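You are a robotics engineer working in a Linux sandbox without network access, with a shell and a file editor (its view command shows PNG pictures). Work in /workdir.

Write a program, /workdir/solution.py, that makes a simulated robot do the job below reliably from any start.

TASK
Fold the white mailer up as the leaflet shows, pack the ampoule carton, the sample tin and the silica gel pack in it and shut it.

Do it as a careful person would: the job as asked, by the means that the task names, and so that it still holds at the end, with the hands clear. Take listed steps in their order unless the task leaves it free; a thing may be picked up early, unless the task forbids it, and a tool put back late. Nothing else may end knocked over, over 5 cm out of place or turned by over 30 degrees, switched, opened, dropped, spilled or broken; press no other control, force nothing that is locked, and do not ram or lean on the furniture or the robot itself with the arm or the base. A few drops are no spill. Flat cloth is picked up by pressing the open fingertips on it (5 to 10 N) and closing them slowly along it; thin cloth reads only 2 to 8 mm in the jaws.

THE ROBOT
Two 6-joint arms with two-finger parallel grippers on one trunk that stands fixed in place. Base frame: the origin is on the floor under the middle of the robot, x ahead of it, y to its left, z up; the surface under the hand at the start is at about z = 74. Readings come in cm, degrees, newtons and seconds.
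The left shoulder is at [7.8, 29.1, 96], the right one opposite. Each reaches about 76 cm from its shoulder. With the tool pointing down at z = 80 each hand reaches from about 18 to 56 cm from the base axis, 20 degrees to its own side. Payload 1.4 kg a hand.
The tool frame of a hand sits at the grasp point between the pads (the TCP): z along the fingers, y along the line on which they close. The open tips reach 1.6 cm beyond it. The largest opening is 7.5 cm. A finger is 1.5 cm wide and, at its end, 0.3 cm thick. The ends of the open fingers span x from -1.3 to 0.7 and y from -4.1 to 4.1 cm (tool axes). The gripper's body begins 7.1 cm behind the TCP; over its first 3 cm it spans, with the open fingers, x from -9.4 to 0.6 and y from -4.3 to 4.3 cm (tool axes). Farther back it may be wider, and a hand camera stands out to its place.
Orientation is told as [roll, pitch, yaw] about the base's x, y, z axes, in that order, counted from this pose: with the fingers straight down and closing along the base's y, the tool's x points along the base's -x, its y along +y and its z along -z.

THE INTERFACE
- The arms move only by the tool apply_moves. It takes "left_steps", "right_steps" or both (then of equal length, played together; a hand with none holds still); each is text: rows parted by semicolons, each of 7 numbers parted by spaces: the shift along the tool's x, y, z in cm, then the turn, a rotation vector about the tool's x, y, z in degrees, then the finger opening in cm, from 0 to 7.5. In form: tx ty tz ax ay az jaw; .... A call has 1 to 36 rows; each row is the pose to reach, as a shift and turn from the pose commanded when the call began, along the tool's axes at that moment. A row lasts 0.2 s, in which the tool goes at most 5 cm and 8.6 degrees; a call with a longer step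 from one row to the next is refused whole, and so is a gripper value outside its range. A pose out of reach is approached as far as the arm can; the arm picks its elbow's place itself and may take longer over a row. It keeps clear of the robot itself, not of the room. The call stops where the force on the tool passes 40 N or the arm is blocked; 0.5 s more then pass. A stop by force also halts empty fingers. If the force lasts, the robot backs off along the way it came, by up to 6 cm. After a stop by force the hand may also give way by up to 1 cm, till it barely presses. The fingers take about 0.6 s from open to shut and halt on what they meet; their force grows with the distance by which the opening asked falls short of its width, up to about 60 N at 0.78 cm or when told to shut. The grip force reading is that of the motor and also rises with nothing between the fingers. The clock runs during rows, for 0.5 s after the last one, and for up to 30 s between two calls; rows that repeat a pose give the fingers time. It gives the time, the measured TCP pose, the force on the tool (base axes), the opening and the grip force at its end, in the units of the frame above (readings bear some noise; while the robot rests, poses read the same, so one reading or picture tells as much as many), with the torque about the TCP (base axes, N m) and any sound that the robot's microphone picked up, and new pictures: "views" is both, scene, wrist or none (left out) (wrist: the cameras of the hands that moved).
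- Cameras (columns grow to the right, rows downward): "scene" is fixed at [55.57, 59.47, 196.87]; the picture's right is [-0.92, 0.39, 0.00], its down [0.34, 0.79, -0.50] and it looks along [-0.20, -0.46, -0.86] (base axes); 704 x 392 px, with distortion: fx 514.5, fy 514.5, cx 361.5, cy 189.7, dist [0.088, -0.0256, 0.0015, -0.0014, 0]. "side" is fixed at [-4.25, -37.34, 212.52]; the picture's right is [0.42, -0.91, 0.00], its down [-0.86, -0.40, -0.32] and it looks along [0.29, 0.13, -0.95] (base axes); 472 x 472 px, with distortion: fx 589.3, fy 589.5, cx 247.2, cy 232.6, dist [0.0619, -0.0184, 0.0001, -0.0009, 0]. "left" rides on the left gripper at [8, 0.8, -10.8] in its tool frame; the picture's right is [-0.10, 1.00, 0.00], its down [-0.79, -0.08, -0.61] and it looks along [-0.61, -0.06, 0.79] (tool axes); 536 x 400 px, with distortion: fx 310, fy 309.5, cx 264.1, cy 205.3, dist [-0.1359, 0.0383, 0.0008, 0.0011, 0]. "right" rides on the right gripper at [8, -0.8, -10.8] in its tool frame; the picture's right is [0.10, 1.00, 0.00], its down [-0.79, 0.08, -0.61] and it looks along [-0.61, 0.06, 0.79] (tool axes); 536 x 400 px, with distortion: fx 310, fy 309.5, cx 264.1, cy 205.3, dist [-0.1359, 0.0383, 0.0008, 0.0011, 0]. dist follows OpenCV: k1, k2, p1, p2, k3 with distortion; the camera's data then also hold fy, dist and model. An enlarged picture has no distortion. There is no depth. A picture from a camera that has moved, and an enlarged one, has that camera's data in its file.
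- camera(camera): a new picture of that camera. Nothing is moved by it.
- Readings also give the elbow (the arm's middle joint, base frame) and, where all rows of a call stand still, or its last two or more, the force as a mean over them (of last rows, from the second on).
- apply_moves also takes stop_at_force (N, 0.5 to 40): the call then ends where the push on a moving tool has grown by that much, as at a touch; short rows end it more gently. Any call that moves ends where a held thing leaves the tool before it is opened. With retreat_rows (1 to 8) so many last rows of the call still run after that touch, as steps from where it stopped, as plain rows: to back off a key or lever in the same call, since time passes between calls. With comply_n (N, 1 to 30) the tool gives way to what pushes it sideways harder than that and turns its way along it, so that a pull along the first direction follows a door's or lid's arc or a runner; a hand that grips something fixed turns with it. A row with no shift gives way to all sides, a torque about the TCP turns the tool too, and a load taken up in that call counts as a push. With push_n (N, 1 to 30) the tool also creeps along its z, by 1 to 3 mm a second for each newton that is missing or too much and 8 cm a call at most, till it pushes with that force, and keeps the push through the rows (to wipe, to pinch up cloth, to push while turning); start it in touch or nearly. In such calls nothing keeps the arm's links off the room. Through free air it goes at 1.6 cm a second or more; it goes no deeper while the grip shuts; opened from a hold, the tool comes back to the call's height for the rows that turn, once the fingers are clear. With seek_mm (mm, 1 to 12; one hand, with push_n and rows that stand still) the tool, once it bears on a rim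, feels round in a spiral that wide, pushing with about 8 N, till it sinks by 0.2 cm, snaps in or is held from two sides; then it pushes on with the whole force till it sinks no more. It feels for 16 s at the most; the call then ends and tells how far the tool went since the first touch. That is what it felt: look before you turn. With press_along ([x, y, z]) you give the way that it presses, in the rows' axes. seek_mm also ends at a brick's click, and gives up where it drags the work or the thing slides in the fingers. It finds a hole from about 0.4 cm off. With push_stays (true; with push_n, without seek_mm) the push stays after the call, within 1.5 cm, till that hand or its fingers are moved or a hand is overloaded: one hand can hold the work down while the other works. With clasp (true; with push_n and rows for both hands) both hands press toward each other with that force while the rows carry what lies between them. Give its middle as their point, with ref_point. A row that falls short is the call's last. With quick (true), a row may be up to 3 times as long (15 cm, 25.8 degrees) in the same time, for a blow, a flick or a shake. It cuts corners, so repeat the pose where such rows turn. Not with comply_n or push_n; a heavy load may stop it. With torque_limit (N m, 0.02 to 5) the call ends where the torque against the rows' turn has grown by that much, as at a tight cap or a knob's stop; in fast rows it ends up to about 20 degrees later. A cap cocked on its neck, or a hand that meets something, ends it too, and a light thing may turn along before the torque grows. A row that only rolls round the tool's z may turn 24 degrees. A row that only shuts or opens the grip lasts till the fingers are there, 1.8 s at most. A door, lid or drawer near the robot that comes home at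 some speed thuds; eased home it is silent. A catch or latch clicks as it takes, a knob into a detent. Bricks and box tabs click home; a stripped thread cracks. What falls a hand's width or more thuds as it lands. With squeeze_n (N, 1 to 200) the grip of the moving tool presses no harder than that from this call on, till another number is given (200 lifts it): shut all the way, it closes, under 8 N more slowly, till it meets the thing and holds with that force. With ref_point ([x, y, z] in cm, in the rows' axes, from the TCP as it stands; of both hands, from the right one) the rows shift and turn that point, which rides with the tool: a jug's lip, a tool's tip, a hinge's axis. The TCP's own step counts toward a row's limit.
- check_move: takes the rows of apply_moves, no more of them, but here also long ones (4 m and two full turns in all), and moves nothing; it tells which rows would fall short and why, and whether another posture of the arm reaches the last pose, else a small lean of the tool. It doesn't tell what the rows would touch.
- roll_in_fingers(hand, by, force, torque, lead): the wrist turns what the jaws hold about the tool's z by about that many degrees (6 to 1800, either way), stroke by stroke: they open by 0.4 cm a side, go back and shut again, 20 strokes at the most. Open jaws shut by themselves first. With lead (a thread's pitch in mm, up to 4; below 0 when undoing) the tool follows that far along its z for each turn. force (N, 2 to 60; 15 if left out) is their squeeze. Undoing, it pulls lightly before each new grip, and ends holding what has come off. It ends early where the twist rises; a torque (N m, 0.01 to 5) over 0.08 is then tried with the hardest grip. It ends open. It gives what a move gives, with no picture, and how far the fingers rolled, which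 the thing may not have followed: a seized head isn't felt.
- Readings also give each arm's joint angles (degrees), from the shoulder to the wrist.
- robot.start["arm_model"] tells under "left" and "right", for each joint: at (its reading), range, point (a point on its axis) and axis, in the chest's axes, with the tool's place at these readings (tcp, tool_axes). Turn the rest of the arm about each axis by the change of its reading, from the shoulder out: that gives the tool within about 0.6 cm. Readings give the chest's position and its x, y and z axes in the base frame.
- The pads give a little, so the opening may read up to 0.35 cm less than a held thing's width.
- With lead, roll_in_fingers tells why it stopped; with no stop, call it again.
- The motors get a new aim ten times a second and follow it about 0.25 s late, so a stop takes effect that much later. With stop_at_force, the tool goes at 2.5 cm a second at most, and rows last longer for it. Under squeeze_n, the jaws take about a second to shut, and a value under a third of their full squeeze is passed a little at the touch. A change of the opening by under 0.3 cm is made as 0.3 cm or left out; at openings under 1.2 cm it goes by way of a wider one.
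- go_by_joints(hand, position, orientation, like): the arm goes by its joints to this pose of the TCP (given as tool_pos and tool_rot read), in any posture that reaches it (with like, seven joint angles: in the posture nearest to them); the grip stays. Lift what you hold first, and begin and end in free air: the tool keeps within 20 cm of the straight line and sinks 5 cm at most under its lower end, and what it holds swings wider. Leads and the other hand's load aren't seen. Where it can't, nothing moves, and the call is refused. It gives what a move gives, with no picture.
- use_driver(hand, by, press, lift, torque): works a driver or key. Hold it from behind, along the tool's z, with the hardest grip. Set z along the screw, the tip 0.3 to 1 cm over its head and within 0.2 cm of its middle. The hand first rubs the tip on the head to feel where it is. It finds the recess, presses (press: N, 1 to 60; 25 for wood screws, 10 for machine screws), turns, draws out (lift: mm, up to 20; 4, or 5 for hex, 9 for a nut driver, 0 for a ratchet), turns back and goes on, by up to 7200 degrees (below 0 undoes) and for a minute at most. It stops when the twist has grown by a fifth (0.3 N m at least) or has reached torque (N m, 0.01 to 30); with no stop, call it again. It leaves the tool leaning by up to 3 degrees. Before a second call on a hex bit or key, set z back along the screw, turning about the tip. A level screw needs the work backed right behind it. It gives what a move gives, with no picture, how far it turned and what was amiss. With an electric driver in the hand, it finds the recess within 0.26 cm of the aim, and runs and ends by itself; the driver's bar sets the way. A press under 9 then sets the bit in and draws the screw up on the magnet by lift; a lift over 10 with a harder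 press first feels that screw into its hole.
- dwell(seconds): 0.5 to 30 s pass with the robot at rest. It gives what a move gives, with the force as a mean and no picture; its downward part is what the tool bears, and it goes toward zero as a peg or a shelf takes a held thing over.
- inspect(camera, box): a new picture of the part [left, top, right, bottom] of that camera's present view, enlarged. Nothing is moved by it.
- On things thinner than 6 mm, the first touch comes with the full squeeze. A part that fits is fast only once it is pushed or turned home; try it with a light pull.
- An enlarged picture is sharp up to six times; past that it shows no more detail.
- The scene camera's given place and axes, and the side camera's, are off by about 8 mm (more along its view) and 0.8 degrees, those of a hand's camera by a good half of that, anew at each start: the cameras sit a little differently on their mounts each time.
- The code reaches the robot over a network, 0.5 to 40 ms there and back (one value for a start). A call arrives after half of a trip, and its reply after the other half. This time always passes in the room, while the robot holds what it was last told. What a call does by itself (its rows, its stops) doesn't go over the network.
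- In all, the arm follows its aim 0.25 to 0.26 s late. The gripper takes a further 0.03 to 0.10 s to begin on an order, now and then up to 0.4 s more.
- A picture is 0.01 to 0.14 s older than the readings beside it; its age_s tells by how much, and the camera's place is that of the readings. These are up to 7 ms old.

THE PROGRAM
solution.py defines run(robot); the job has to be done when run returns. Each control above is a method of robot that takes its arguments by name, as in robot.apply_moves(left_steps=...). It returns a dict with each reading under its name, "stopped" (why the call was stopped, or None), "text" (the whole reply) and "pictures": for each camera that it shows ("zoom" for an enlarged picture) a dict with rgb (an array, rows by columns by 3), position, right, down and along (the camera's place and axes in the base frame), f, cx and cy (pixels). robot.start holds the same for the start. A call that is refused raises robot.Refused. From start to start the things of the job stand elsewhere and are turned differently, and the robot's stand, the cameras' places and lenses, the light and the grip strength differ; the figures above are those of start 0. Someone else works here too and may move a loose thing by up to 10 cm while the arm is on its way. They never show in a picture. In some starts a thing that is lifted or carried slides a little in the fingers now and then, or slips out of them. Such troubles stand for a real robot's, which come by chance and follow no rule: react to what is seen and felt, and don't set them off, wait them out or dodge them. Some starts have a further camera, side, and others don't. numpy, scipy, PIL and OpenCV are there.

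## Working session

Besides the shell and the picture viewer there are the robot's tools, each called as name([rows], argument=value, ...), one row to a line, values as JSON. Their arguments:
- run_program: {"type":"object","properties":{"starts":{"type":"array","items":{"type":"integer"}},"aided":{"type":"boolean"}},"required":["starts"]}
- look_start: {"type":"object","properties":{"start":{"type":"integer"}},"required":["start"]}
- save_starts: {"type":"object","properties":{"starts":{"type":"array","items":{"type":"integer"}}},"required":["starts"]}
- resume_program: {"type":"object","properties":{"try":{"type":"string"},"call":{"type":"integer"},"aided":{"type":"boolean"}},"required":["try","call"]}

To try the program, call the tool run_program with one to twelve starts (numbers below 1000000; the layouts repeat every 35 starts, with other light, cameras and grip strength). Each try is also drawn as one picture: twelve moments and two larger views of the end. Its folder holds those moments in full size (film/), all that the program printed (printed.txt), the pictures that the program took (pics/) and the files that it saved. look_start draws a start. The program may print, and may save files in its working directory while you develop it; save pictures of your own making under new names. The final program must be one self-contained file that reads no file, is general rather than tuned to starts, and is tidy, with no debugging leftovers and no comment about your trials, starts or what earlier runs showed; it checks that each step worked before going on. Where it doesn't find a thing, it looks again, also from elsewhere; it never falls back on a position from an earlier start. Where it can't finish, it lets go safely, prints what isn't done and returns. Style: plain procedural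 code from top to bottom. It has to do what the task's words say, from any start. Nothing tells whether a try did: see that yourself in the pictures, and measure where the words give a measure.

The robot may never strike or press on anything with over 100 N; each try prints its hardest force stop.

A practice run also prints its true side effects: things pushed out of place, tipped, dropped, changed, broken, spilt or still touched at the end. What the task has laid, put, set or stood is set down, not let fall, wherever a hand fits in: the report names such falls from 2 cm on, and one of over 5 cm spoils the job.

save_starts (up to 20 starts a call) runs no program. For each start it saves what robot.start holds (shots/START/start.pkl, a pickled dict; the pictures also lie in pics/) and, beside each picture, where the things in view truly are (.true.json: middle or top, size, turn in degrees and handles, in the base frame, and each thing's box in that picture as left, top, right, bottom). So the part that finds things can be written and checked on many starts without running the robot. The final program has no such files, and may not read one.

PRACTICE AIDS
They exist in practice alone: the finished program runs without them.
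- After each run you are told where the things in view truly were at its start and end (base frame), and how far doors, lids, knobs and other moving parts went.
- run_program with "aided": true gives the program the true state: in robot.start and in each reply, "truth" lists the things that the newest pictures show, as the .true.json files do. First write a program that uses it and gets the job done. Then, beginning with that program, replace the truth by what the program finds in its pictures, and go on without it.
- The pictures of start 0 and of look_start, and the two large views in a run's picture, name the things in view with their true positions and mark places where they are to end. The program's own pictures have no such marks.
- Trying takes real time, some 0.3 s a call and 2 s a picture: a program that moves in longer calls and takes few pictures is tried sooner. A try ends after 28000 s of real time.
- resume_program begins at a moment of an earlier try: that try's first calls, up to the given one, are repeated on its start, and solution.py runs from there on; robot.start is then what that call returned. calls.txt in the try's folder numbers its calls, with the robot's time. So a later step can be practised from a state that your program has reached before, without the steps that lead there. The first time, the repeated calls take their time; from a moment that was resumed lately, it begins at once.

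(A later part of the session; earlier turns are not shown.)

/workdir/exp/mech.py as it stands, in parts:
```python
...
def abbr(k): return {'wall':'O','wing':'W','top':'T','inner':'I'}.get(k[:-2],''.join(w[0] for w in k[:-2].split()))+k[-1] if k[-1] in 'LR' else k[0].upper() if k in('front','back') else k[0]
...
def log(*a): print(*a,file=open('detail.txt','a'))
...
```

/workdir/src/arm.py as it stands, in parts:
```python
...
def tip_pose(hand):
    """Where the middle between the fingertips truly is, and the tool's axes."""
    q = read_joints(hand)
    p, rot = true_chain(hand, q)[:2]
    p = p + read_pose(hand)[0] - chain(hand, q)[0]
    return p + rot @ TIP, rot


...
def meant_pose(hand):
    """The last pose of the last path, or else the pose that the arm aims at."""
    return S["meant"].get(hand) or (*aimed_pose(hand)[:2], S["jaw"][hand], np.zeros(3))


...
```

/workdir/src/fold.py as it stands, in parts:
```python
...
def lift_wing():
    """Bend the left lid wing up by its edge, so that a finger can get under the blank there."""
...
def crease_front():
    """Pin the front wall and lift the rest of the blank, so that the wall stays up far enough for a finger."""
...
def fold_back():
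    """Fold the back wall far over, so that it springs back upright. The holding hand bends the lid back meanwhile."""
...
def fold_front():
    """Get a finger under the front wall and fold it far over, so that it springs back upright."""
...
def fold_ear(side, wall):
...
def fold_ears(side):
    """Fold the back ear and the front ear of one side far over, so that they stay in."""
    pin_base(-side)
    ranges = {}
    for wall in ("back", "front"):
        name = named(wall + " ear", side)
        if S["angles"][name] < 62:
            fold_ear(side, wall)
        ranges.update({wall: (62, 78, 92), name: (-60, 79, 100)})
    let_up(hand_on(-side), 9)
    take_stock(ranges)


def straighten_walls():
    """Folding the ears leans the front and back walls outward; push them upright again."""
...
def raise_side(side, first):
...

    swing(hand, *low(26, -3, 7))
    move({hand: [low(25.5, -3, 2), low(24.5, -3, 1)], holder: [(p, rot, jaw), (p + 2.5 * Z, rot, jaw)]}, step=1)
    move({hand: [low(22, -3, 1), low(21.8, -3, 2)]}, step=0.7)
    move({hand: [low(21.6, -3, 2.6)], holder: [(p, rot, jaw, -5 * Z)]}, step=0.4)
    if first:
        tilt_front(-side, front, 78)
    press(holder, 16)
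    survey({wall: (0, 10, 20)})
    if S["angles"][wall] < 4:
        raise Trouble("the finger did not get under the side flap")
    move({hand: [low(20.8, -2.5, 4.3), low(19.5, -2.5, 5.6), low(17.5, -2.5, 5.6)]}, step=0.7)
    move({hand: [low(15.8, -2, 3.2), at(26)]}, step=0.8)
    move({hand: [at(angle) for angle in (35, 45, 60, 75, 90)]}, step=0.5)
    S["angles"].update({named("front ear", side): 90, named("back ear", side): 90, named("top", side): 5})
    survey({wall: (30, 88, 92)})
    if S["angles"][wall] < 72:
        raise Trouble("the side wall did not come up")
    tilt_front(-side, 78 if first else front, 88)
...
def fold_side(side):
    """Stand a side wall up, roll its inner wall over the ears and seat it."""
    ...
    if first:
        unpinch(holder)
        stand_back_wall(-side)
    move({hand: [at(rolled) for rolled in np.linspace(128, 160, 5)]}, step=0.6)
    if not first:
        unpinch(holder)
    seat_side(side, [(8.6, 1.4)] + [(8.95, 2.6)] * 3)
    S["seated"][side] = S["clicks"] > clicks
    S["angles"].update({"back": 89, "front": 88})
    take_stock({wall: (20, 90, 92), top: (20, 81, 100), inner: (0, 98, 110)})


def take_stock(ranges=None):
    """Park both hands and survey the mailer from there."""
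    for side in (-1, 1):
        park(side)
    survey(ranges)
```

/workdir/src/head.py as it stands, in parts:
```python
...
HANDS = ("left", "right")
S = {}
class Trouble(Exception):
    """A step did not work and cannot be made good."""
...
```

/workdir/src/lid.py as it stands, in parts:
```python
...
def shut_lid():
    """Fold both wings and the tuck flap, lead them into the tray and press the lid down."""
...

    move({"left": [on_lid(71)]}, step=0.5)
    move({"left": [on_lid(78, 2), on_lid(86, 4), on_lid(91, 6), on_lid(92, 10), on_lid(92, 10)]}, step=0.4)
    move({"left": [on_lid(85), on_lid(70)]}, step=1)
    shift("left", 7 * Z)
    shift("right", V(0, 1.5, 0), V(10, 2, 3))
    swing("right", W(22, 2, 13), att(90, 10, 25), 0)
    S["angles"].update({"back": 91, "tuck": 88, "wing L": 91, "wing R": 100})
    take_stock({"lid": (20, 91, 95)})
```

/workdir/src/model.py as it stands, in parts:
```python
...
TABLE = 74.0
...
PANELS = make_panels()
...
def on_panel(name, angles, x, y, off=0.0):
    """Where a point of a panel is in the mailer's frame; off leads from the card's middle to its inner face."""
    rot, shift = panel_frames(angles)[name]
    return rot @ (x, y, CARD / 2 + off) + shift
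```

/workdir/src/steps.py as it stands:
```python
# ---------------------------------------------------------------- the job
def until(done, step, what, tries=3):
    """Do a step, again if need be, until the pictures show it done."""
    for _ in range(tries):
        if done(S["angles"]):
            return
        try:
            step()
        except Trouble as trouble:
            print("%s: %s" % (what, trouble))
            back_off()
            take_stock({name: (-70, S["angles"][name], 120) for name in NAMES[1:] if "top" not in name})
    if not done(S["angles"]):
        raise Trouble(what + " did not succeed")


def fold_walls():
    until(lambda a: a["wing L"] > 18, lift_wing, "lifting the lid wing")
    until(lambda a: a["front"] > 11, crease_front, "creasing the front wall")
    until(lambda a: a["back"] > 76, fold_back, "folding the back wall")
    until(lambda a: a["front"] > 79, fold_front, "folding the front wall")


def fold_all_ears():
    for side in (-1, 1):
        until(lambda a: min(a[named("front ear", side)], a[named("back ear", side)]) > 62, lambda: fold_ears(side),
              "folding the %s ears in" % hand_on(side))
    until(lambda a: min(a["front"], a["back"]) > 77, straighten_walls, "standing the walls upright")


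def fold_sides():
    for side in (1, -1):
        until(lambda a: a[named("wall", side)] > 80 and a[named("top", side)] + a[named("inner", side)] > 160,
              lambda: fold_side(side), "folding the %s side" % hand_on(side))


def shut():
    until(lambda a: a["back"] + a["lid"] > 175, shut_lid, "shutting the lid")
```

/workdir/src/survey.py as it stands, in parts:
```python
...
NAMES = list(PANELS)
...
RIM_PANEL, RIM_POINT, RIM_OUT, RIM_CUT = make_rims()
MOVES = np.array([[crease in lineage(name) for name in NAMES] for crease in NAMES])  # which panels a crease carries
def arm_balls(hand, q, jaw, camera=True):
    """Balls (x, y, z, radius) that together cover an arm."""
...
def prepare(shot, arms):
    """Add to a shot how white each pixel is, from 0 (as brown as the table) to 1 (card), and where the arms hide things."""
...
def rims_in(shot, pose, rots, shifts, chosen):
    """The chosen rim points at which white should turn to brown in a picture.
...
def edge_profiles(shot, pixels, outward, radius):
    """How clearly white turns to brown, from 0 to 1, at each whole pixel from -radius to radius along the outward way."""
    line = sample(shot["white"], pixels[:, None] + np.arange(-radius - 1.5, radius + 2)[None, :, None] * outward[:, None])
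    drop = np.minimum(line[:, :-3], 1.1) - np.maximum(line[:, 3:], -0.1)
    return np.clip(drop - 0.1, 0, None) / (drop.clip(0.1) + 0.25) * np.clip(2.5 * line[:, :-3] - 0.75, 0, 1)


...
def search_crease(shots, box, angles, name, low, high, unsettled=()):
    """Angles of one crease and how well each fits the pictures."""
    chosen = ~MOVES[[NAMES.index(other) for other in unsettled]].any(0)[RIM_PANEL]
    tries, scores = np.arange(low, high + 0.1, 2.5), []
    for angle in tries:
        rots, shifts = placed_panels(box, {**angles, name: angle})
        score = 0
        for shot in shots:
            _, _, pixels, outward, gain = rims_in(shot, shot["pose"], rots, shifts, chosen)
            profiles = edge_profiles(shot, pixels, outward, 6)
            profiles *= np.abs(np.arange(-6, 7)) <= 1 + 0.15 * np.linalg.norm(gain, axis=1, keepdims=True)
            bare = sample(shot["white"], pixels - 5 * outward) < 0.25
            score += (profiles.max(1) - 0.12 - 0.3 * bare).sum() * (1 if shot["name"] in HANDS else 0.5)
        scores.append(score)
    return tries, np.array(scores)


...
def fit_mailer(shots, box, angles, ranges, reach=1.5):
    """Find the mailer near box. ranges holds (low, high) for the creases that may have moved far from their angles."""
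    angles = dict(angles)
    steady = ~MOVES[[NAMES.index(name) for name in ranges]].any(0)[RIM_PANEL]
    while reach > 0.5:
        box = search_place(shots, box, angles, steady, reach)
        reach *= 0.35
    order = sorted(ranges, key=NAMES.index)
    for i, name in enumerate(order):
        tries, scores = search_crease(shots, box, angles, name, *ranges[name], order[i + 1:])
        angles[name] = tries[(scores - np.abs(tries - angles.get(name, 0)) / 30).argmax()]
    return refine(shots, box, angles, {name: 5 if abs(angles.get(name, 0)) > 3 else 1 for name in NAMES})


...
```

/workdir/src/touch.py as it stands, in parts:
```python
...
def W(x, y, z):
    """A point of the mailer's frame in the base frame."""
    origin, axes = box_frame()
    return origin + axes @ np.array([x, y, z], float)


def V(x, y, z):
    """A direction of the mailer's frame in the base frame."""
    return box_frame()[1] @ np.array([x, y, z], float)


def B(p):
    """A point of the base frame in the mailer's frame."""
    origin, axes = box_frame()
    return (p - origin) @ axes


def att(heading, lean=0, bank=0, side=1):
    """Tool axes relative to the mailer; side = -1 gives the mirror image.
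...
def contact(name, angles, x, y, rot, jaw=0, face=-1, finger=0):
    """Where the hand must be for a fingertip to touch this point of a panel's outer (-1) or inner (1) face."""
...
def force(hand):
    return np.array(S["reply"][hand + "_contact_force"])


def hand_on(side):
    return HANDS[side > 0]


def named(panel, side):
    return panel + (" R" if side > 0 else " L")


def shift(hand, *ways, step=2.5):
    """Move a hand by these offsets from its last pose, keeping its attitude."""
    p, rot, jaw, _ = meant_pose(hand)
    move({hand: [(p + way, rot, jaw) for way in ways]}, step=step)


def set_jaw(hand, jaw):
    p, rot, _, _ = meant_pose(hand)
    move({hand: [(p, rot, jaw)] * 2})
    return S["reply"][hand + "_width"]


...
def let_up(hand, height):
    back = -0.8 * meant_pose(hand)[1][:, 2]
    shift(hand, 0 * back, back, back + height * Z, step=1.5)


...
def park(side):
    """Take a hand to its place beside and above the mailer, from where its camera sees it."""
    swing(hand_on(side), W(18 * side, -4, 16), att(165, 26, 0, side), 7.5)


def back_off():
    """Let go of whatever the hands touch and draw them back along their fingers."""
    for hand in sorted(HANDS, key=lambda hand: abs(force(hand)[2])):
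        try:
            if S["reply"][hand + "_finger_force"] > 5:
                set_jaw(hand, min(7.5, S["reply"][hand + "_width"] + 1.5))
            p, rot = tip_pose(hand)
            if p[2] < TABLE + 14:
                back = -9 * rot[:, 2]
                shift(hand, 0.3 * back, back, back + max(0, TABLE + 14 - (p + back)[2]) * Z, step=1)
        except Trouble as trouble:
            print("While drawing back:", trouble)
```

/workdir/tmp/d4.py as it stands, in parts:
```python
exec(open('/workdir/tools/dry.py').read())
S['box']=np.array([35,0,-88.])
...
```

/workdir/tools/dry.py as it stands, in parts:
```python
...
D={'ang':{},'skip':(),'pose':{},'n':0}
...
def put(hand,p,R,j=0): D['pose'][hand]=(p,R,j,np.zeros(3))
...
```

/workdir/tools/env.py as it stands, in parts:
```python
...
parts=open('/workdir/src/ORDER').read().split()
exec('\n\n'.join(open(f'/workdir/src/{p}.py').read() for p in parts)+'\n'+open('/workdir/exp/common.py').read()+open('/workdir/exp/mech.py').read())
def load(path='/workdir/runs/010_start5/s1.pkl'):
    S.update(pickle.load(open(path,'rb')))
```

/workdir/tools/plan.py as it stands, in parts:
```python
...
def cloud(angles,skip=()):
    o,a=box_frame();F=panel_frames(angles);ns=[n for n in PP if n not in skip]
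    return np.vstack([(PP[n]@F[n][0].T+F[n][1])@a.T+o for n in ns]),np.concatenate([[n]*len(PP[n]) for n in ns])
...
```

```bash
cd /workdir && cat > tools/dry2.py <<'E'
exec(open('/workdir/tools/dry.py').read())
class Rep(dict):
    def __missing__(s,k): return .6 if 'width' in k else 0
S['reply']=Rep();S.update(clicks=0,seated={},angles=dict.fromkeys(PANELS,0.))
def survey(ranges=None): S['angles'].update({k:v[1] for k,v in (ranges or {}).items()})
_swing=swing
def swing(hand,p,R,jaw=None,**k):
    import inspect,io,contextlib
    D['all']=cloud(S['angles']);b=io.StringIO()
    with contextlib.redirect_stdout(b):_swing(hand,p,R,jaw)
    if b.getvalue():print('/'.join(f.function for f in inspect.stack()[1:4]),b.getvalue().split(' ',2)[2].strip())
def start(box):
    S['box']=np.array(box,float);D['cl']=cloud({},skip=[n for n in PANELS if n!='base']);D['cl']=(D['cl'][0]-50*Z,D['cl'][1]);D['thr']=0
    for s in(-1,1):put(hand_on(s),W(18*s,-4,16),att(165,26,0,s),7.5)
E
cat > tmp/d5.py <<'E'
exec(open('/workdir/tools/dry2.py').read())
start([38.3,0,-85.5]);lift_wing();crease_front();S['box']=np.array([38.5,-.5,-89.]);fold_back();S['box']=np.array([39.3,-.7,-96.]);fold_front();S['box']=np.array([40,-.7,-99.])
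fold_ears(-1);fold_ears(1);straighten_walls();fold_side(1);fold_side(-1);shut_lid()
E
python3 tmp/d5.py
```

```text
lift_wing 970 l /4 3:-0.1(other)
lift_wing 974 l /3 2:-0.5(other)
lift_wing 974 r /1 0:-0.2(other)
park/take_stock/lift_wing r SWING -0.8(stand)@0.17 miss 0.0
fold_back 1015 l /2 1:-2.5(ik)
fold_back 1016 l /2 0:-2.1(ik) 1:-1.8(ik)
fold_back 1019 l /2 0:-1.5(ik) 1:-1.5(ik)
fold_back 1019 l /2 0:-1.3(ik) 1:-1.3(ik)
fold_back 1019 l /2 0:-1.1(ik) 1:-1.1(ik)
fold_back 1019 l /2 0:-0.9(ik) 1:-0.9(ik)
fold_back 1019 l /2 0:-0.8(ik) 1:-0.8(ik)
fold_back 1020 l /6 0:-1.3(ik) 1:-1.6(ik) 2:-2.0(ik) 3:-2.5(ik) 4:-3.0(ik) 5:-3.6(ik)
shift 629 l /1 0:-3.6(ik)
fold_back 1022 l /1 0:-2.5(ik)
fold_ear/fold_ears/<module> l SWING -1.3(ik)@1.0 miss 0.0
fold_ear 1078 l /3 0:-1.3(ik) 1:-0.7(ik) 2:-0.7(ik)
fold_ear 1079 l /12 0:-2.7(ik)
fold_ear/fold_ears/<module> r SWING -1.0(f-1:wing R)@1.0 miss 0.0
fold_ear 1078 r /3 1:-0.3(stand)
fold_ear 1079 r /12 11:-0.2(other)
fold_ear 1080 r /2 0:-0.4(other) 1:-0.4(other)
fold_ear 1081 r /5 0:-0.3(other)
fold_ear 1078 r /3 1:-0.2(shelf)
straighten_walls 1120 r /2 1:-0.1(other)
straighten_walls 1121 r /5 0:-0.5(other) 1:-0.6(other) 2:-0.6(other) 3:-0.5(other) 4:-0.0(other)
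straighten_walls 1126 r /3 1:-0.5(ik) 2:-0.6(ik)
straighten_walls 1127 r /5 0:-0.7(ik) 1:-0.8(ik) 2:-0.8(ik) 3:-0.7(ik) 4:-0.6(ik)
straighten_walls 1128 r /2 0:-0.3(ik)
park/take_stock/fold_side r SWING -2.5(g1:inner R)@0.31 miss 0.0
park/take_stock/fold_side l SWING -2.4(g-1:inner L)@0.29 miss 0.0
fold_wing 1320 l /5 3:-0.1(ik) 4:-0.2(ik)
set_jaw 634 l /2 0:-0.2(ik) 1:-0.2(ik)
set_jaw 634 l /2 0:-0.2(ik) 1:-0.2(ik)
leave_wing 1328 l /4 0:-0.0(ik)
shut_lid/<module> r SWING -1.8(stand)@1.0 miss 0.0
shut_lid 1384 r /2 0:-1.7(stand) 1:-1.5(stand)
shut_lid 1385 r /1 0:-0.4(stand)
shift 629 r /2 0:-1.2(stand) 1:-1.3(stand)
shut_lid/<module> r SWING -0.3(stand)@0.11 miss 0.0
park/take_stock/shut_lid l SWING -2.1(f1:tuck)@0.38 miss 0.0
```

run_program(starts=[40,28], aided=true)

```text
start 40: the program ran to its end; ended at 492 s after 355 calls; force stops 0; side effects: none; picture: runs/089_start40/film.png
truly, at the start (base frame, cm): white mailer middle [35.9, -1.3, 74.1], turned -77.0 degrees; ampoule carton middle [27.2, 26.9, 74.8], turned 8.0 degrees; white mailer inside top [36.3, -1.3, 74.3], turned -77.0 degrees; sample tin middle [35.2, 38.1, 74.8], turned -43.0 degrees; silica gel pack middle [27.6, -31.3, 74.8], turned 17.0 degrees; white mailer left inner wall middle [31.5, 17.9, 74.1], turned to 0.0 degrees (shut 90.0, open 0.0); white mailer front wall middle [27.0, -3.4, 74.1], turned to 0.0 degrees (shut 90.0, open 0.0); white mailer right front ear middle [29.7, -14.7, 74.1], turned to -0.0 degrees (shut 90.0, open 0.0); white mailer left wall top middle [32.3, 14.4, 74.1], turned to 0.0 degrees (shut 90.0, open 0.0); white mailer right outer wall middle [38.7, -13.6, 74.1], turned to -0.0 degrees (shut 90.0, open 0.0); white mailer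 left outer wall middle [33.1, 10.9, 74.1], turned to -0.0 degrees (shut 90.0, open 0.0); white mailer right wall top middle [39.5, -17.1, 74.1], turned to 0.0 degrees (shut 90.0, open 0.0); white mailer left back ear middle [42.1, 12.0, 74.1], turned to 0.0 degrees (shut 90.0, open 0.0); white mailer right inner wall middle [40.3, -20.6, 74.1], turned to 0.0 degrees (shut 90.0, open 0.0); white mailer back wall middle [44.8, 0.7, 74.1], turned to -0.0 degrees (shut 90.0, open 0.0); white mailer right back ear middle [47.3, -10.7, 74.1], turned to 0.0 degrees (shut 90.0, open 0.0)
truly, at the end (base frame, cm): white mailer middle [38.2, 2.9, 74.1], turned -101.0 degrees; ampoule carton middle [27.2, 26.9, 74.8], turned 8.0 degrees; white mailer inside top [38.6, 2.9, 74.3], turned -101.0 degrees; sample tin middle [35.2, 38.1, 74.8], turned -43.0 degrees; silica gel pack middle [27.6, -31.3, 74.8], turned 17.0 degrees; white mailer right wall top middle [36.5, -5.9, 80.7], turned to 80.8 degrees (shut 90.0, open 0.0); white mailer left lid wing middle [48.8, 11.5, 85.8], turned to 24.6 degrees (shut 90.0, open 0.0); white mailer right lid wing middle [45.7, -9.3, 85.2], turned to 1.1 degrees (shut 90.0, open 0.0); white mailer left front ear middle [36.6, 12.9, 77.3], turned to 78.5 degrees (shut 90.0, open 0.0); white mailer right outer wall middle [36.5, -6.2, 77.4], turned to 89.6 degrees (shut 90.0, open 0.0); white mailer right front ear middle [33.2, -5.3, 77.3], turned to 89.5 degrees (shut 90.0, open 0.0); white mailer right inner wall middle [36.6, -5.6, 77.6], turned to 98.5 degrees (shut 90.0, open 0.0); white mailer left inner wall middle [41.8, 22.3, 74.2], turned to -0.0 degrees (shut 90.0, open 0.0); white mailer left wall top middle [41.1, 18.9, 74.2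], turned to -0.0 degrees (shut 90.0, open 0.0); white mailer left back ear middle [43.3, 11.8, 77.3], turned to 76.4 degrees (shut 90.0, open 0.0); white mailer right back ear middle [39.8, -6.5, 77.3], turned to 89.5 degrees (shut 90.0, open 0.0)
truly, parts that move: white mailer left inner wall turns from 90 (shut) to 0 (open) degrees: 0 at the start, 0 to 0 on the way, -0 at the end; white mailer front wall turns from 90 (shut) to 0 (open) degrees: 0 at the start, 0 to 160.2 on the way, 88.6 at the end; white mailer right front ear turns from 90 (shut) to 0 (open) degrees: -0 at the start, -74.2 to 154.8 on the way, 89.5 at the end; white mailer left wall top turns from 90 (shut) to 0 (open) degrees: 0 at the start, 0 to 0 on the way, -0 at the end; white mailer right outer wall turns from 90 (shut) to 0 (open) degrees: -0 at the start, -0 to 90.4 on the way, 89.6 at the end; white mailer left outer wall turns from 90 (shut) to 0 (open) degrees: -0 at the start, -0.1 to 1.8 on the way, 0.2 at the end; white mailer right wall top turns from 90 (shut) to 0 (open) degrees: 0 at the start, 0 to 98.2 on the way, 80.8 at the end; white mailer left back ear turns from 90 (shut) to 0 (open) degrees: 0 at the start, -78.8 to 150.6 on the way, 76.4 at the end
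1 st_place t58 [ 38.5   0.2 -88.1] 753/830  
4 lift_wing t93 [ 38.6   0.2 -88.1] 783/848 WL27 
7 crease_front t126 [ 38.7  -0.3 -90.4] 756/828 F16 
10 fold_back t172 [ 39.3  -0.8 -95.4] 607/731 B88 l-32 beL-29 beR-42 
14 fold_front t209 [  40.2   -0.7 -100.4] 588/716 F88 feL-36 feR-36 
17 fold_ears t261 [  40.3   -0.6 -100.4] 556/742 B81 beL80 F81 feL80 
19 hold/pin_base t270 [  40.2   -0.5 -100.5] 416/584  ERR [-0.1  0.3  0.1] 
20 fold_ears t317 [  40.3   -0.6 -100.2] 499/744 B72 beR79 F78 feR79 
22 hold/pin_base t326 [  40.3   -0.5 -100.2] 395/606  ERR [0.  0.3 0.4] 
23 straighten_walls t356 [  40.2   -0.5 -101.1] 448/705 F88 B83 ERR [0.1 0.3 0.3] 
24 pinch/raise_side t358 [  40.1   -0.5 -101.4] 429/652  ERR [0.  0.4 0.4] 
folding the right side: the finger did not get under the side flap
27 fold_sides t388 [ 39.8   0.4 -99.9] 488/735  
28 pinch/raise_side t398 [  39.7    0.4 -100.3] 428/665  ERR [-0.1  0.3  0.2] 
32 fold_side t459 [ 40.2   2.2 -99.5] 432/648 OR87 TR78 IR79 IR79(true 98) 
33 pinch/raise_side t463 [ 40.2   2.2 -99.5] 352/597  IR79(true 98) 
34 raise_side/fold_side t466 [ 40.    2.2 -99.7] 325/523  IR79(true 98) 
35 raise_side/fold_side t478 [ 40.    2.2 -99.7] 325/523 OR89 ERR [0.5 0.  0. ] F78(true 89) IR79(true 98) FAILED
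folding the right side: the mailer is not where it was and cannot be made out
36 fold_sides t492 [  38.8    2.5 -100.3] 495/795  feL24(true 78) IR3(true 98) beR33(true 90) 
[('fold_sides', 1436), ('until', 1417)] folding the right side did not succeed

start 28: the program ran to its end; ended at 200 s after 135 calls; force stops 0; side effects: none; picture: runs/089_start28/film.png
truly, at the start (base frame, cm): white mailer middle [31.4, 2.5, 74.1], turned -76.0 degrees; ampoule carton middle [46.4, 31.9, 74.8], turned 29.0 degrees; white mailer inside top [31.8, 2.6, 74.3], turned -76.0 degrees; sample tin middle [26.0, 43.7, 74.8], turned 58.0 degrees; silica gel pack middle [29.6, -37.2, 74.8], turned -76.0 degrees; white mailer front wall middle [22.6, 0.3, 74.1], turned to 0.0 degrees (shut 90.0, open 0.0); white mailer right front ear middle [25.4, -10.9, 74.1], turned to -0.0 degrees (shut 90.0, open 0.0); white mailer right outer wall middle [34.4, -9.8, 74.1], turned to -0.0 degrees (shut 90.0, open 0.0); white mailer right wall top middle [35.3, -13.2, 74.1], turned to 0.0 degrees (shut 90.0, open 0.0); white mailer left inner wall middle [26.8, 21.6, 74.1], turned to 0.0 degrees (shut 90.0, open 0.0); white mailer back wall middle [40.3, 4.7, 74.1], turned to -0.0 degrees (shut 90.0, open 0.0); white mailer left wall top middle [27.6, 18.2, 74.1], turned to 0.0 degrees (shut 90.0, open 0.0); white mailer left front ear middle [19.9, 11.7, 74.1], turned to -0.0 degrees (shut 90.0, open 0.0); white mailer right back ear middle [42.9, -6.7, 74.1], turned to 0.0 degrees (shut 90.0, open 0.0); white mailer left outer wall middle [28.5, 14.7, 74.1], turned to -0.0 degrees (shut 90.0, open 0.0); white mailer right inner wall middle [36.1, -16.7, 74.1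], turned to 0.0 degrees (shut 90.0, open 0.0)
truly, at the end (base frame, cm): white mailer middle [39.0, -0.2, 74.1], turned -96.0 degrees; ampoule carton middle [46.4, 31.9, 74.8], turned 29.0 degrees; white mailer inside top [39.4, -0.3, 74.3], turned -96.0 degrees; sample tin middle [26.0, 43.7, 74.8], turned 58.0 degrees; silica gel pack middle [29.6, -37.2, 74.8], turned -76.0 degrees; white mailer front wall middle [30.1, 0.7, 75.1], turned to 17.2 degrees (shut 90.0, open 0.0); white mailer back wall middle [45.0, -0.8, 77.4], turned to 88.8 degrees (shut 90.0, open 0.0); white mailer right front ear middle [29.1, -10.9, 75.1], turned to 0.1 degrees (shut 90.0, open 0.0); white mailer lid middle [48.3, -1.1, 85.4], turned to -33.6 degrees (shut 90.0, open 0.0); white mailer right outer wall middle [37.8, -12.8, 74.2], turned to 0.1 degrees (shut 90.0, open 0.0); white mailer right lid wing middle [47.3, -11.7, 85.4], turned to 0.1 degrees (shut 90.0, open 0.0); white mailer right back ear middle [45.7, -11.9, 77.2], turned to -42.5 degrees (shut 90.0, open 0.0); white mailer right wall top middle [37.5, -16.3, 74.2], turned to 0.0 degrees (shut 90.0, open 0.0); white mailer left front ear middle [31.3, 12.2, 75.1], turned to 0.0 degrees (shut 90.0, open 0.0); white mailer left lid wing middle [48.4, 9.2, 86.1], turned to 29.2 degrees (shut 90.0, open 0.0); white mailer left inner wall middle [41.0, 19.4, 74.2], turned to -0.0 degrees (shut 90.0, open 0.0)
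truly, parts that move: white mailer front wall turns from 90 (shut) to 0 (open) degrees: 0 at the start, 0 to 52.7 on the way, 17.2 at the end; white mailer right front ear turns from 90 (shut) to 0 (open) degrees: -0 at the start, -0 to 0.1 on the way, 0.1 at the end; white mailer right outer wall turns from 90 (shut) to 0 (open) degrees: -0 at the start, -0 to 2.1 on the way, 0.1 at the end; white mailer right wall top turns from 90 (shut) to 0 (open) degrees: 0 at the start, 0 to 0 on the way, 0 at the end; white mailer left inner wall turns from 90 (shut) to 0 (open) degrees: 0 at the start, 0 to 0 on the way, -0 at the end; white mailer back wall turns from 90 (shut) to 0 (open) degrees: -0 at the start, -0.5 to 162.1 on the way, 88.8 at the end; white mailer left wall top turns from 90 (shut) to 0 (open) degrees: 0 at the start, 0 to 0.1 on the way, 0 at the end; white mailer left front ear turns from 90 (shut) to 0 (open) degrees: -0 at the start, -0 to -0 on the way, 0 at the end
1 st_place t62 [ 37.9   0.2 -86. ] 848/925  
4 lift_wing t99 [ 37.9   0.2 -86. ] 846/934 WL29 
7 crease_front t132 [ 38.5  -0.5 -90.4] 817/917 F16 
folding the back wall: stopped in row 4 (left hand): the arm was blocked (arm near the other arm); the commanded pose is now the measured one
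10 fold_walls t185 [ 39.   -1.2 -95.4] 410/705  WL2(true 29) IL-27(true 0) OL10(true 0) beR52(true -42) 
folding the back wall: the right hand fell short of its pose
While drawing back: the right hand fell short of its pose
[('fold_walls', 1423), ('until', 1415), ('take_stock', 1262), ('park', 676), ('swing', 345), ('send', 276)] the left hand fell short of its pose
```

```bash
cd /workdir && grep -E "^2[4-9] |^3[0-2] " runs/089_start40/detail.txt | cut -c1-260; tail -32 runs/089_start28/calls.txt | cut -c1-170
```

```text
24 pinch/raise_side t358 [  40.1   -0.5 -101.4] 429/652  ERR [0.  0.4 0.4]  {'F': 88, 'feL': 79, 'beL': 77, 'B': 83, 'feR': 82, 'l': -35, 'WL': 27} 0
25 raise_side/fold_side t361 [  40.    -0.5 -101.2] 357/565   {'F': 87, 'feL': 79, 'beL': 77, 'B': 83, 'feR': 82, 'beR': 80} 0
26 raise_side/fold_side t374 [  39.9    0.3 -100.2] 310/720 OR3  {'F': 79, 'IR': 5, 'feL': 79, 'TR': 6, 'OR': 7, 'beL': 77, 'feR': 81, 'B': 81, 'beR': 80} 0
27 fold_sides t388 [ 39.8   0.4 -99.9] 488/735   {'feR': 81, 'feL': 79, 'WL': 27, 'beR': 80, 'beL': 77} 0
28 pinch/raise_side t398 [  39.7    0.4 -100.3] 428/665  ERR [-0.1  0.3  0.2]  {'F': 78, 'feL': 79, 'feR': 81, 'beL': 77, 'B': 81, 'beR': 80} 0
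29 raise_side/fold_side t402 [  39.6    0.4 -100. ] 387/624   {'F': 77, 'feL': 79, 'beL': 77, 'feR': 81, 'B': 81, 'beR': 80} 0
30 raise_side/fold_side t413 [ 39.5   1.1 -99. ] 319/733 OR8  {'F': 79, 'IR': 6, 'feL': 79, 'TR': 6, 'OR': 7, 'beL': 77, 'feR': 81, 'B': 80, 'beR': 80} 0
31 raise_side/fold_side t421 [ 39.6   1.5 -98.3] 334/637 OR90  {'TR': 6, 'feR': 90, 'F': 79, 'OR': 90, 'feL': 79, 'beR': 90, 'beL': 77, 'B': 79} 0
32 fold_side t459 [ 40.2   2.2 -99.5] 432/648 OR87 TR78 IR79 IR79(true 98)  {'TR': 81, 'feL': 78, 'WL': 25, 'feR': 90, 'OR': 90, 'IR': 98, 'beL': 76} 0
103 140.3 s camera
104 140.3 s inspect
105 143.4 s apply_moves
106 146.4 s apply_moves
107 150.0 s apply_moves
108 153.3 s apply_moves
109 157.3 s apply_moves
110 159.3 s apply_moves
111 161.0 s apply_moves
112 162.2 s apply_moves
113 163.4 s apply_moves
114 164.6 s apply_moves
115 165.5 s apply_moves
116 170.4 s apply_moves
117 172.3 s apply_moves
118 174.3 s apply_moves
119 176.9 s apply_moves
120 178.2 s apply_moves
121 179.4 s apply_moves
122 182.1 s apply_moves
123 183.1 s apply_moves
124 185.3 s apply_moves
125 185.4 s camera
126 185.4 s camera
127 185.5 s inspect
128 195.3 s apply_moves
129 196.0 s go_by_joints
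130 197.2 s apply_moves
131 197.9 s apply_moves
132 198.7 s go_by_joints
133 199.5 s apply_moves
134 200.2 s go_by_joints
```

```bash
cd /workdir && ls runs/089_start28/film | tr '\n' ' '; cat > tmp/d6.py <<'E'
exec(open('/workdir/tools/dry2.py').read())
for yaw in (-86,-90.4,-95):
    S['box']=np.array([38.5,-.5,yaw])
    for t,R in((111,att(42,8,-36)),(113,att(5,15,-32)),(135,att(5,15,-32)),(162,att(5,15,-32)),(100,att(5,15,-32)),(80,att(5,15,-32))):
        p=contact('back',{'back':t},-4.5,11.3,R);q,m,mg=ik('left',p,R);print(yaw,t,q.round(),round(m,1),round(mg))
    p=p+V(-14,2,-1);print(ik('left',p,R))
print(S['arm']['left']['limits'].T)
E
python3 tmp/d6.py
```

```text
00_0s.png 01_19s.png 02_33s.png 03_45s.png 04_56s.png 05_72s.png 06_84s.png 07_103s.png 08_123s.png 09_146s.png 10_170s.png 11_200s.png -86 111 [ 23.  63.  53.  69.  54. -21.] 0.0 19
-86 113 [ 27.  71.  35.  86.  59. -53.] 0.3 2
-86 135 [ 28.  71.  39.  86.  59. -53.] 0.0 2
-86 162 [ 29.  69.  49.  78.  59. -52.] 0.0 10
-86 100 [ 26.  72.  33.  86.  59. -52.] 0.4 2
-86 80 [ 25.  75.  27.  86.  60. -52.] 0.6 2
(array([ 10.36,  67.33,  44.57,  86.  ,  65.47, -69.48]), np.float64(0.4834773539331997), np.float64(2.0))
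-90.4 111 [ 23.  69.  42.  77.  54. -25.] 0.0 11
-90.4 113 [ 28.  71.  34.  86.  60. -55.] 0.5 2
-90.4 135 [ 29.  71.  38.  86.  60. -56.] 0.2 2
-90.4 162 [ 30.  73.  40.  85.  60. -57.] 0.0 3
-90.4 100 [ 27.  72.  31.  86.  60. -55.] 0.6 2
-90.4 80 [ 26.  75.  26.  86.  61. -55.] 0.8 2
(array([ 11.54,  68.73,  40.55,  86.  ,  66.84, -71.69]), np.float64(0.7390510303831318), np.float64(2.0))
-95 111 [ 24.  76.  28.  86.  55. -29.] 0.1 2
-95 113 [ 29.  71.  33.  86.  62. -59.] 0.6 2
-95 135 [ 29.  71.  37.  86.  61. -59.] 0.4 2
-95 162 [ 30.  74.  38.  86.  61. -60.] 0.1 2
-95 100 [ 28.  73.  30.  86.  62. -58.] 0.8 2
-95 80 [ 27.  75.  24.  86.  62. -58.] 1.0 2
(array([ 12.85,  70.31,  36.29,  86.  ,  68.3 , -74.19]), np.float64(0.9991122185110586), np.float64(2.0))
[[-148.  -88.    2.  -88.    2. -118.]
 [ 173.  118.  175.   88.  178.  118.]]
```

View /workdir/runs/089_start28/film.png

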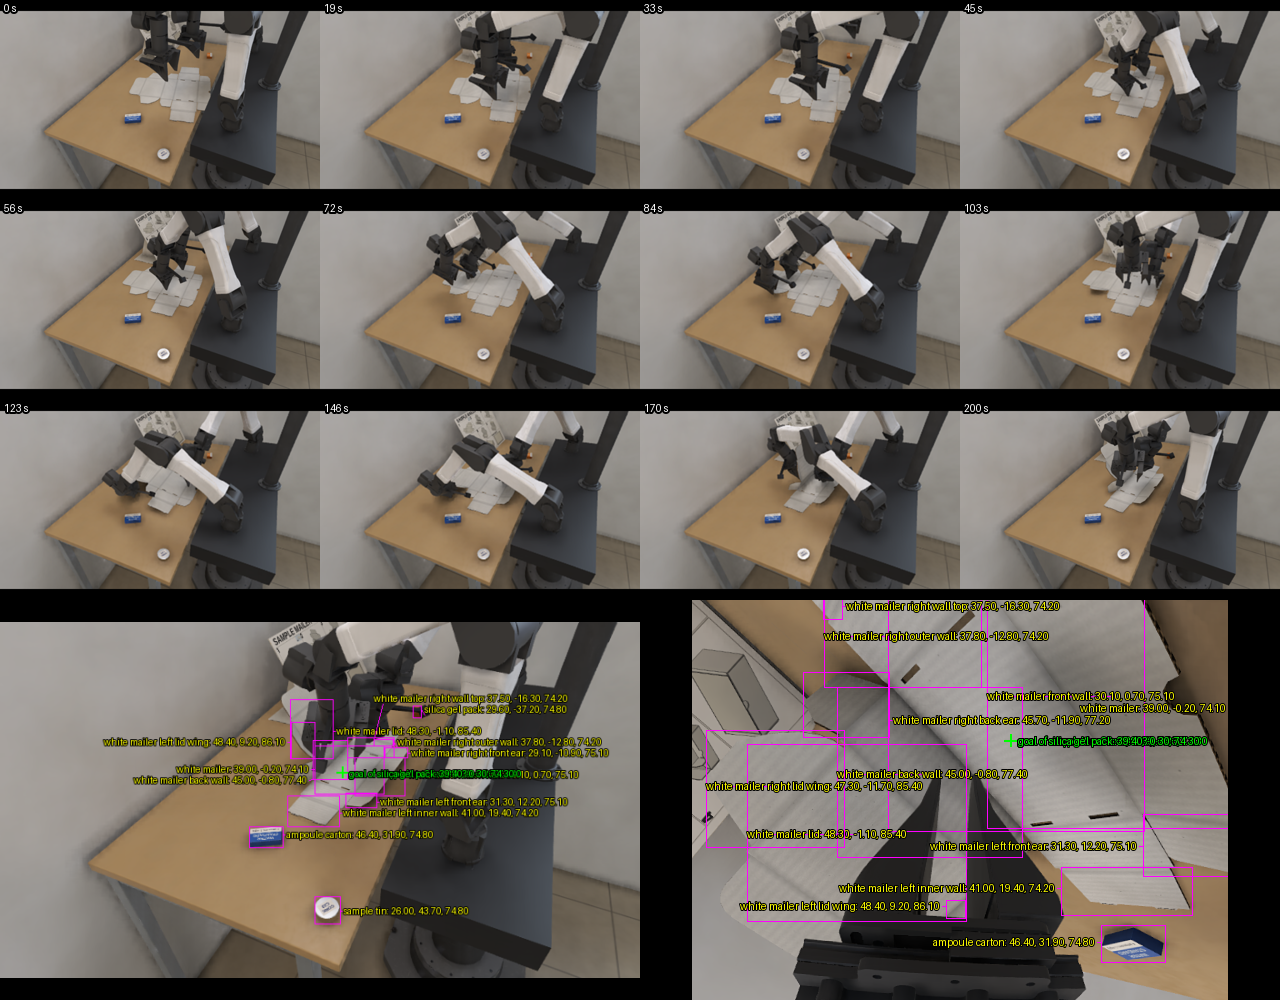

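```bash
cd /workdir && python3 - <<'E'
import re
s=open('src/survey.py').read()
s=s.replace("""            _, _, pixels, outward, gain = rims_in(shot, shot["pose"], rots, shifts, chosen)
            profiles = edge_profiles(shot, pixels, outward, 6)
""","""            number, _, pixels, outward, gain = rims_in(shot, shot["pose"], rots, shifts, chosen)
            moving = MOVES[NAMES.index(name)][RIM_PANEL[number]]
            apart = pixels[moving, None] - pixels[~moving]
            scale = np.linalg.norm(gain[moving], axis=1, keepdims=True)
            same_edge = ((np.abs((apart * outward[~moving]).sum(2)) < 2.5 + 0.15 * scale)
                         & (np.linalg.norm(apart, axis=2) < 3 + 0.4 * scale) & (outward[moving] @ outward[~moving].T > 0.8))
            fresh = ~moving
            fresh[moving] = ~same_edge.any(1)
            pixels, outward, gain = pixels[fresh], outward[fresh], gain[fresh]
            profiles = edge_profiles(shot, pixels, outward, 6)
""").replace("np.abs(tries - angles.get(name, 0)) / 30)","np.minimum(np.abs(tries - angles[name]) / 6, 4))")
open('src/survey.py','w').write(s)

s=open('src/fold.py').read()
s=s.replace('''    survey({wall: (0, 10, 20)})
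    if S["angles"][wall] < 4:
''','''    S["angles"].update({named("top", side): 6, named("inner", side): 5})
    survey({wall: (-5, 7, 20)})
    if on_panel(named("inner", side), S["angles"], 22.9 * side, 0)[2] < 1.2:
''')
s=s.replace('''    S["angles"].update({"back": 89, "front": 88})
    take_stock({wall: (20, 90, 92), top: (20, 81, 100), inner: (0, 98, 110)})
''','''    S["angles"].update({"back": 89, "front": 88})
    if S["seated"][side]:
        S["angles"].update({wall: 90, top: 81, inner: 98})
''')
s=re.sub(r'    take_stock\(\{.*\}\)\n','',s)
s=s.replace('''    ranges = {}
    for wall in ("back", "front"):
        name = named(wall + " ear", side)
        if S["angles"][name] < 62:
            fold_ear(side, wall)
        ranges.update({wall: (62, 78, 92), name: (-60, 79, 100)})
    let_up(hand_on(-side), 9)
    take_stock(ranges)
''','''    for wall in ("back", "front"):
        if S["angles"][named(wall + " ear", side)] < 62:
            fold_ear(side, wall)
    let_up(hand_on(-side), 9)
''')
s=s[:s.index('def take_stock')].rstrip()+'\n'
open('src/fold.py','w').write(s)
s=open('src/lid.py').read()
s=s.replace('    take_stock({"lid": (20, 91, 95)})\n','')
open('src/lid.py','w').write(s)
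s=open('src/touch.py').read()
i=s.index('def back_off')
s=s[:i]+'''def take_stock(ranges=None):
    """Park both hands, the one nearer to the middle first, and survey the mailer from there."""
    def wrist_out(side):
        p, rot = meant_pose(hand_on(side))[:2]
        return side * B(p + rot @ (-4.4, 0, -18))[0]

    for side in sorted((-1, 1), key=wrist_out):
        park(side)
    survey(ranges)


def back_off():
    """Let go of whatever the hands touch and draw them clear, by any way that is free."""
    for side in sorted((-1, 1), key=lambda side: abs(force(hand_on(side))[2])):
        hand = hand_on(side)
        p, rot = tip_pose(hand)
        low = max(0, TABLE + 14 - p[2])
        back, out = -min(low, 9) * rot[:, 2], -5 * side * Y
        for ways in ([0.3 * back, back, back + (low - back[2]) * Z + out], [low * Z, low * Z + out], [out]):
            try:
                if S["reply"][hand + "_finger_force"] > 5:
                    set_jaw(hand, min(7.5, S["reply"][hand + "_width"] + 1.5))
                shift(hand, *ways, step=1)
                break
            except Trouble as trouble:
                print("While drawing back:", trouble)
'''
open('src/touch.py','w').write(s)
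open('src/steps.py','w').write('''# ---------------------------------------------------------------- the job
def until(done, step, ranges, what, tries=3):
    """Do a step, again if need be, until the pictures show it done.

    ranges holds (least, meant, most) for the angle of each crease that the step may bend."""
    for _ in range(tries):
        if done(S["angles"]):
            return
        before = dict(S["angles"])
        try:
            step()
            take_stock(ranges)
        except Trouble as trouble:
            print("%s: %s" % (what, trouble))
            back_off()
            take_stock({name: (low, before[name], high) for name, (low, _, high) in ranges.items()})
    if not done(S["angles"]):
        raise Trouble(what + " did not succeed")


def fold_walls():
    until(lambda a: a["wing L"] > 18, lift_wing, {"wing L": (0, 28, 60)}, "lifting the lid wing")
    until(lambda a: a["front"] > 11, crease_front, {"front": (0, 16, 40)}, "creasing the front wall")
    until(lambda a: a["back"] > 76, fold_back,
          {"back": (0, 87, 100), "lid": (-50, -33, 10), "back ear L": (-60, -33, 0), "back ear R": (-60, -42, 0)},
          "folding the back wall")
    until(lambda a: a["front"] > 79, fold_front,
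          {"front": (0, 86, 100), "front ear L": (-60, -33, 0), "front ear R": (-60, -33, 0)}, "folding the front wall")


def fold_all_ears():
    for side in (-1, 1):
        ears = [named("front ear", side), named("back ear", side)]
        until(lambda a: min(a[ear] for ear in ears) > 62, lambda: fold_ears(side),
              {"front": (62, 79, 92), "back": (62, 77, 92), **dict.fromkeys(ears, (-60, 79, 100))},
              "folding the %s ears in" % hand_on(side))
    until(lambda a: min(a["front"], a["back"]) > 77, straighten_walls, {"front": (62, 85, 92), "back": (62, 83, 92)},
          "standing the walls upright")


def fold_sides():
    for side in (1, -1):
        wall, top, inner = (named(panel, side) for panel in ("wall", "top", "inner"))
        until(lambda a: S["seated"].get(side) or (a[wall] > 80 and a[top] + a[inner] > 150), lambda: fold_side(side),
              {wall: (0, 90, 92), inner: (0, 98, 100)}, "folding the %s side" % hand_on(side))


def shut():
    until(lambda a: a["back"] + a["lid"] > 175, shut_lid, {"lid": (-40, 91, 95)}, "shutting the lid")
''')
s=open('src/fold.py').read()
s=s.replace('''    S["angles"].update({"back": 89, "front": 88})
    if S["seated"][side]:
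        S["angles"].update({wall: 90, top: 81, inner: 98})
''','''    S["angles"].update({"back": 89, "front": 88, top: 81})
''')
open('src/fold.py','w').write(s)
s=open('exp/mech.py').read()
s+='''real_send=send
def send(rows,**k):
    try: return real_send(rows,**k)
    except Trouble as e:
        log('TROUBLE t',S['reply']['time'],[(f.function,f.lineno) for f in inspect.stack()[1:5]],[l[:300] for l in S['reply']['text'].split('\\n') if 'out of reach' in l or 'stopped' in l],{h:(B(tip_pose(h)[0]).round(1),force(h)) for h in HANDS});raise
'''
open('exp/mech.py','w').write(s)
s=open('tools/dry2.py').read()
s+='''
def gap():
    b=[arm_balls(h,ik(h,*D['pose'][h][:2])[0],D['pose'][h][2]) for h in HANDS]
    return (np.linalg.norm(b[0][:,None,:3]-b[1][:,:3],axis=2)-b[0][:,None,3]-b[1][:,3]).min()
def _wrap(f):
    def g(*a,**k):
        import inspect
        f(*a,**k);d=gap()
        if d<D.get('gap',0):print('   ARMS %.1f'%d,[(x.function,x.lineno) for x in inspect.stack()[1:3]])
    return g
move=_wrap(move);swing=_wrap(swing)
def until(done,step,ranges,what,tries=3): step();take_stock(ranges)
'''
open('tools/dry2.py','w').write(s)
E
cat > tmp/d5.py <<'E'
exec(open('/workdir/tools/dry2.py').read())
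start([38.3,0,-85.5]);D['thr']=-9;fold_walls();S['box']=np.array([40,-.7,-99.]);fold_all_ears();fold_sides();shut()
E
python3 tmp/d5.py
cat > tmp/v3.py <<'E'
exec(open('/workdir/tools/fitview.py').read())
def load_snap(f):
    d=pickle.load(open(f,'rb'));S['error']=d['error'];S['arm']=d['arm'];S['box']=d['box'];S['tints']=d['tints'];d['shots']=d['shots'][:3]
    for sh in d['shots']:prepare(sh,{h:(d['q'][h],d['jaw'][h]) for h in HANDS})
    return d
if sys.argv[0].endswith('v3.py'):
  for f in sorted(glob.glob(sys.argv[1]+'/snap*.pkl')):
    d=load_snap(f)
    if not d['ranges'] or len(d['ranges'])>8:continue
    for wrong in (0,1):
        a={**d['olda'],**{k:(d['olda'][k] if wrong else v[1]) for k,v in d['ranges'].items()}}
        r=fit_mailer(d['shots'],d['old'],a,{k:(v[0],v[2]) for k,v in d['ranges'].items()})
        bad={abbr(k):'%d vs %d(%d/%d)'%(r['angles'][k],d['ang'][k],r['found'][k],r['seen'][k]) for k in d['ranges'] if k in d['seen'] and abs(r['angles'][k]-d['ang'][k])>5}
        if bad:print(f[5:],d['tag'],wrong,bad)
E
python3 tmp/v3.py 'runs/089*'
```

```text
089_start40/snap10.pkl fold_back 1 {'beR': '-60 vs -42(1/43)'}
089_start40/snap32.pkl fold_side 1 {'IR': '0 vs 98(16/43)'}
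089_start40/snap35.pkl raise_side/fold_side 0 {'OR': '20 vs 89(2/38)'}
089_start40/snap35.pkl raise_side/fold_side 1 {'OR': '20 vs 89(2/39)'}
```

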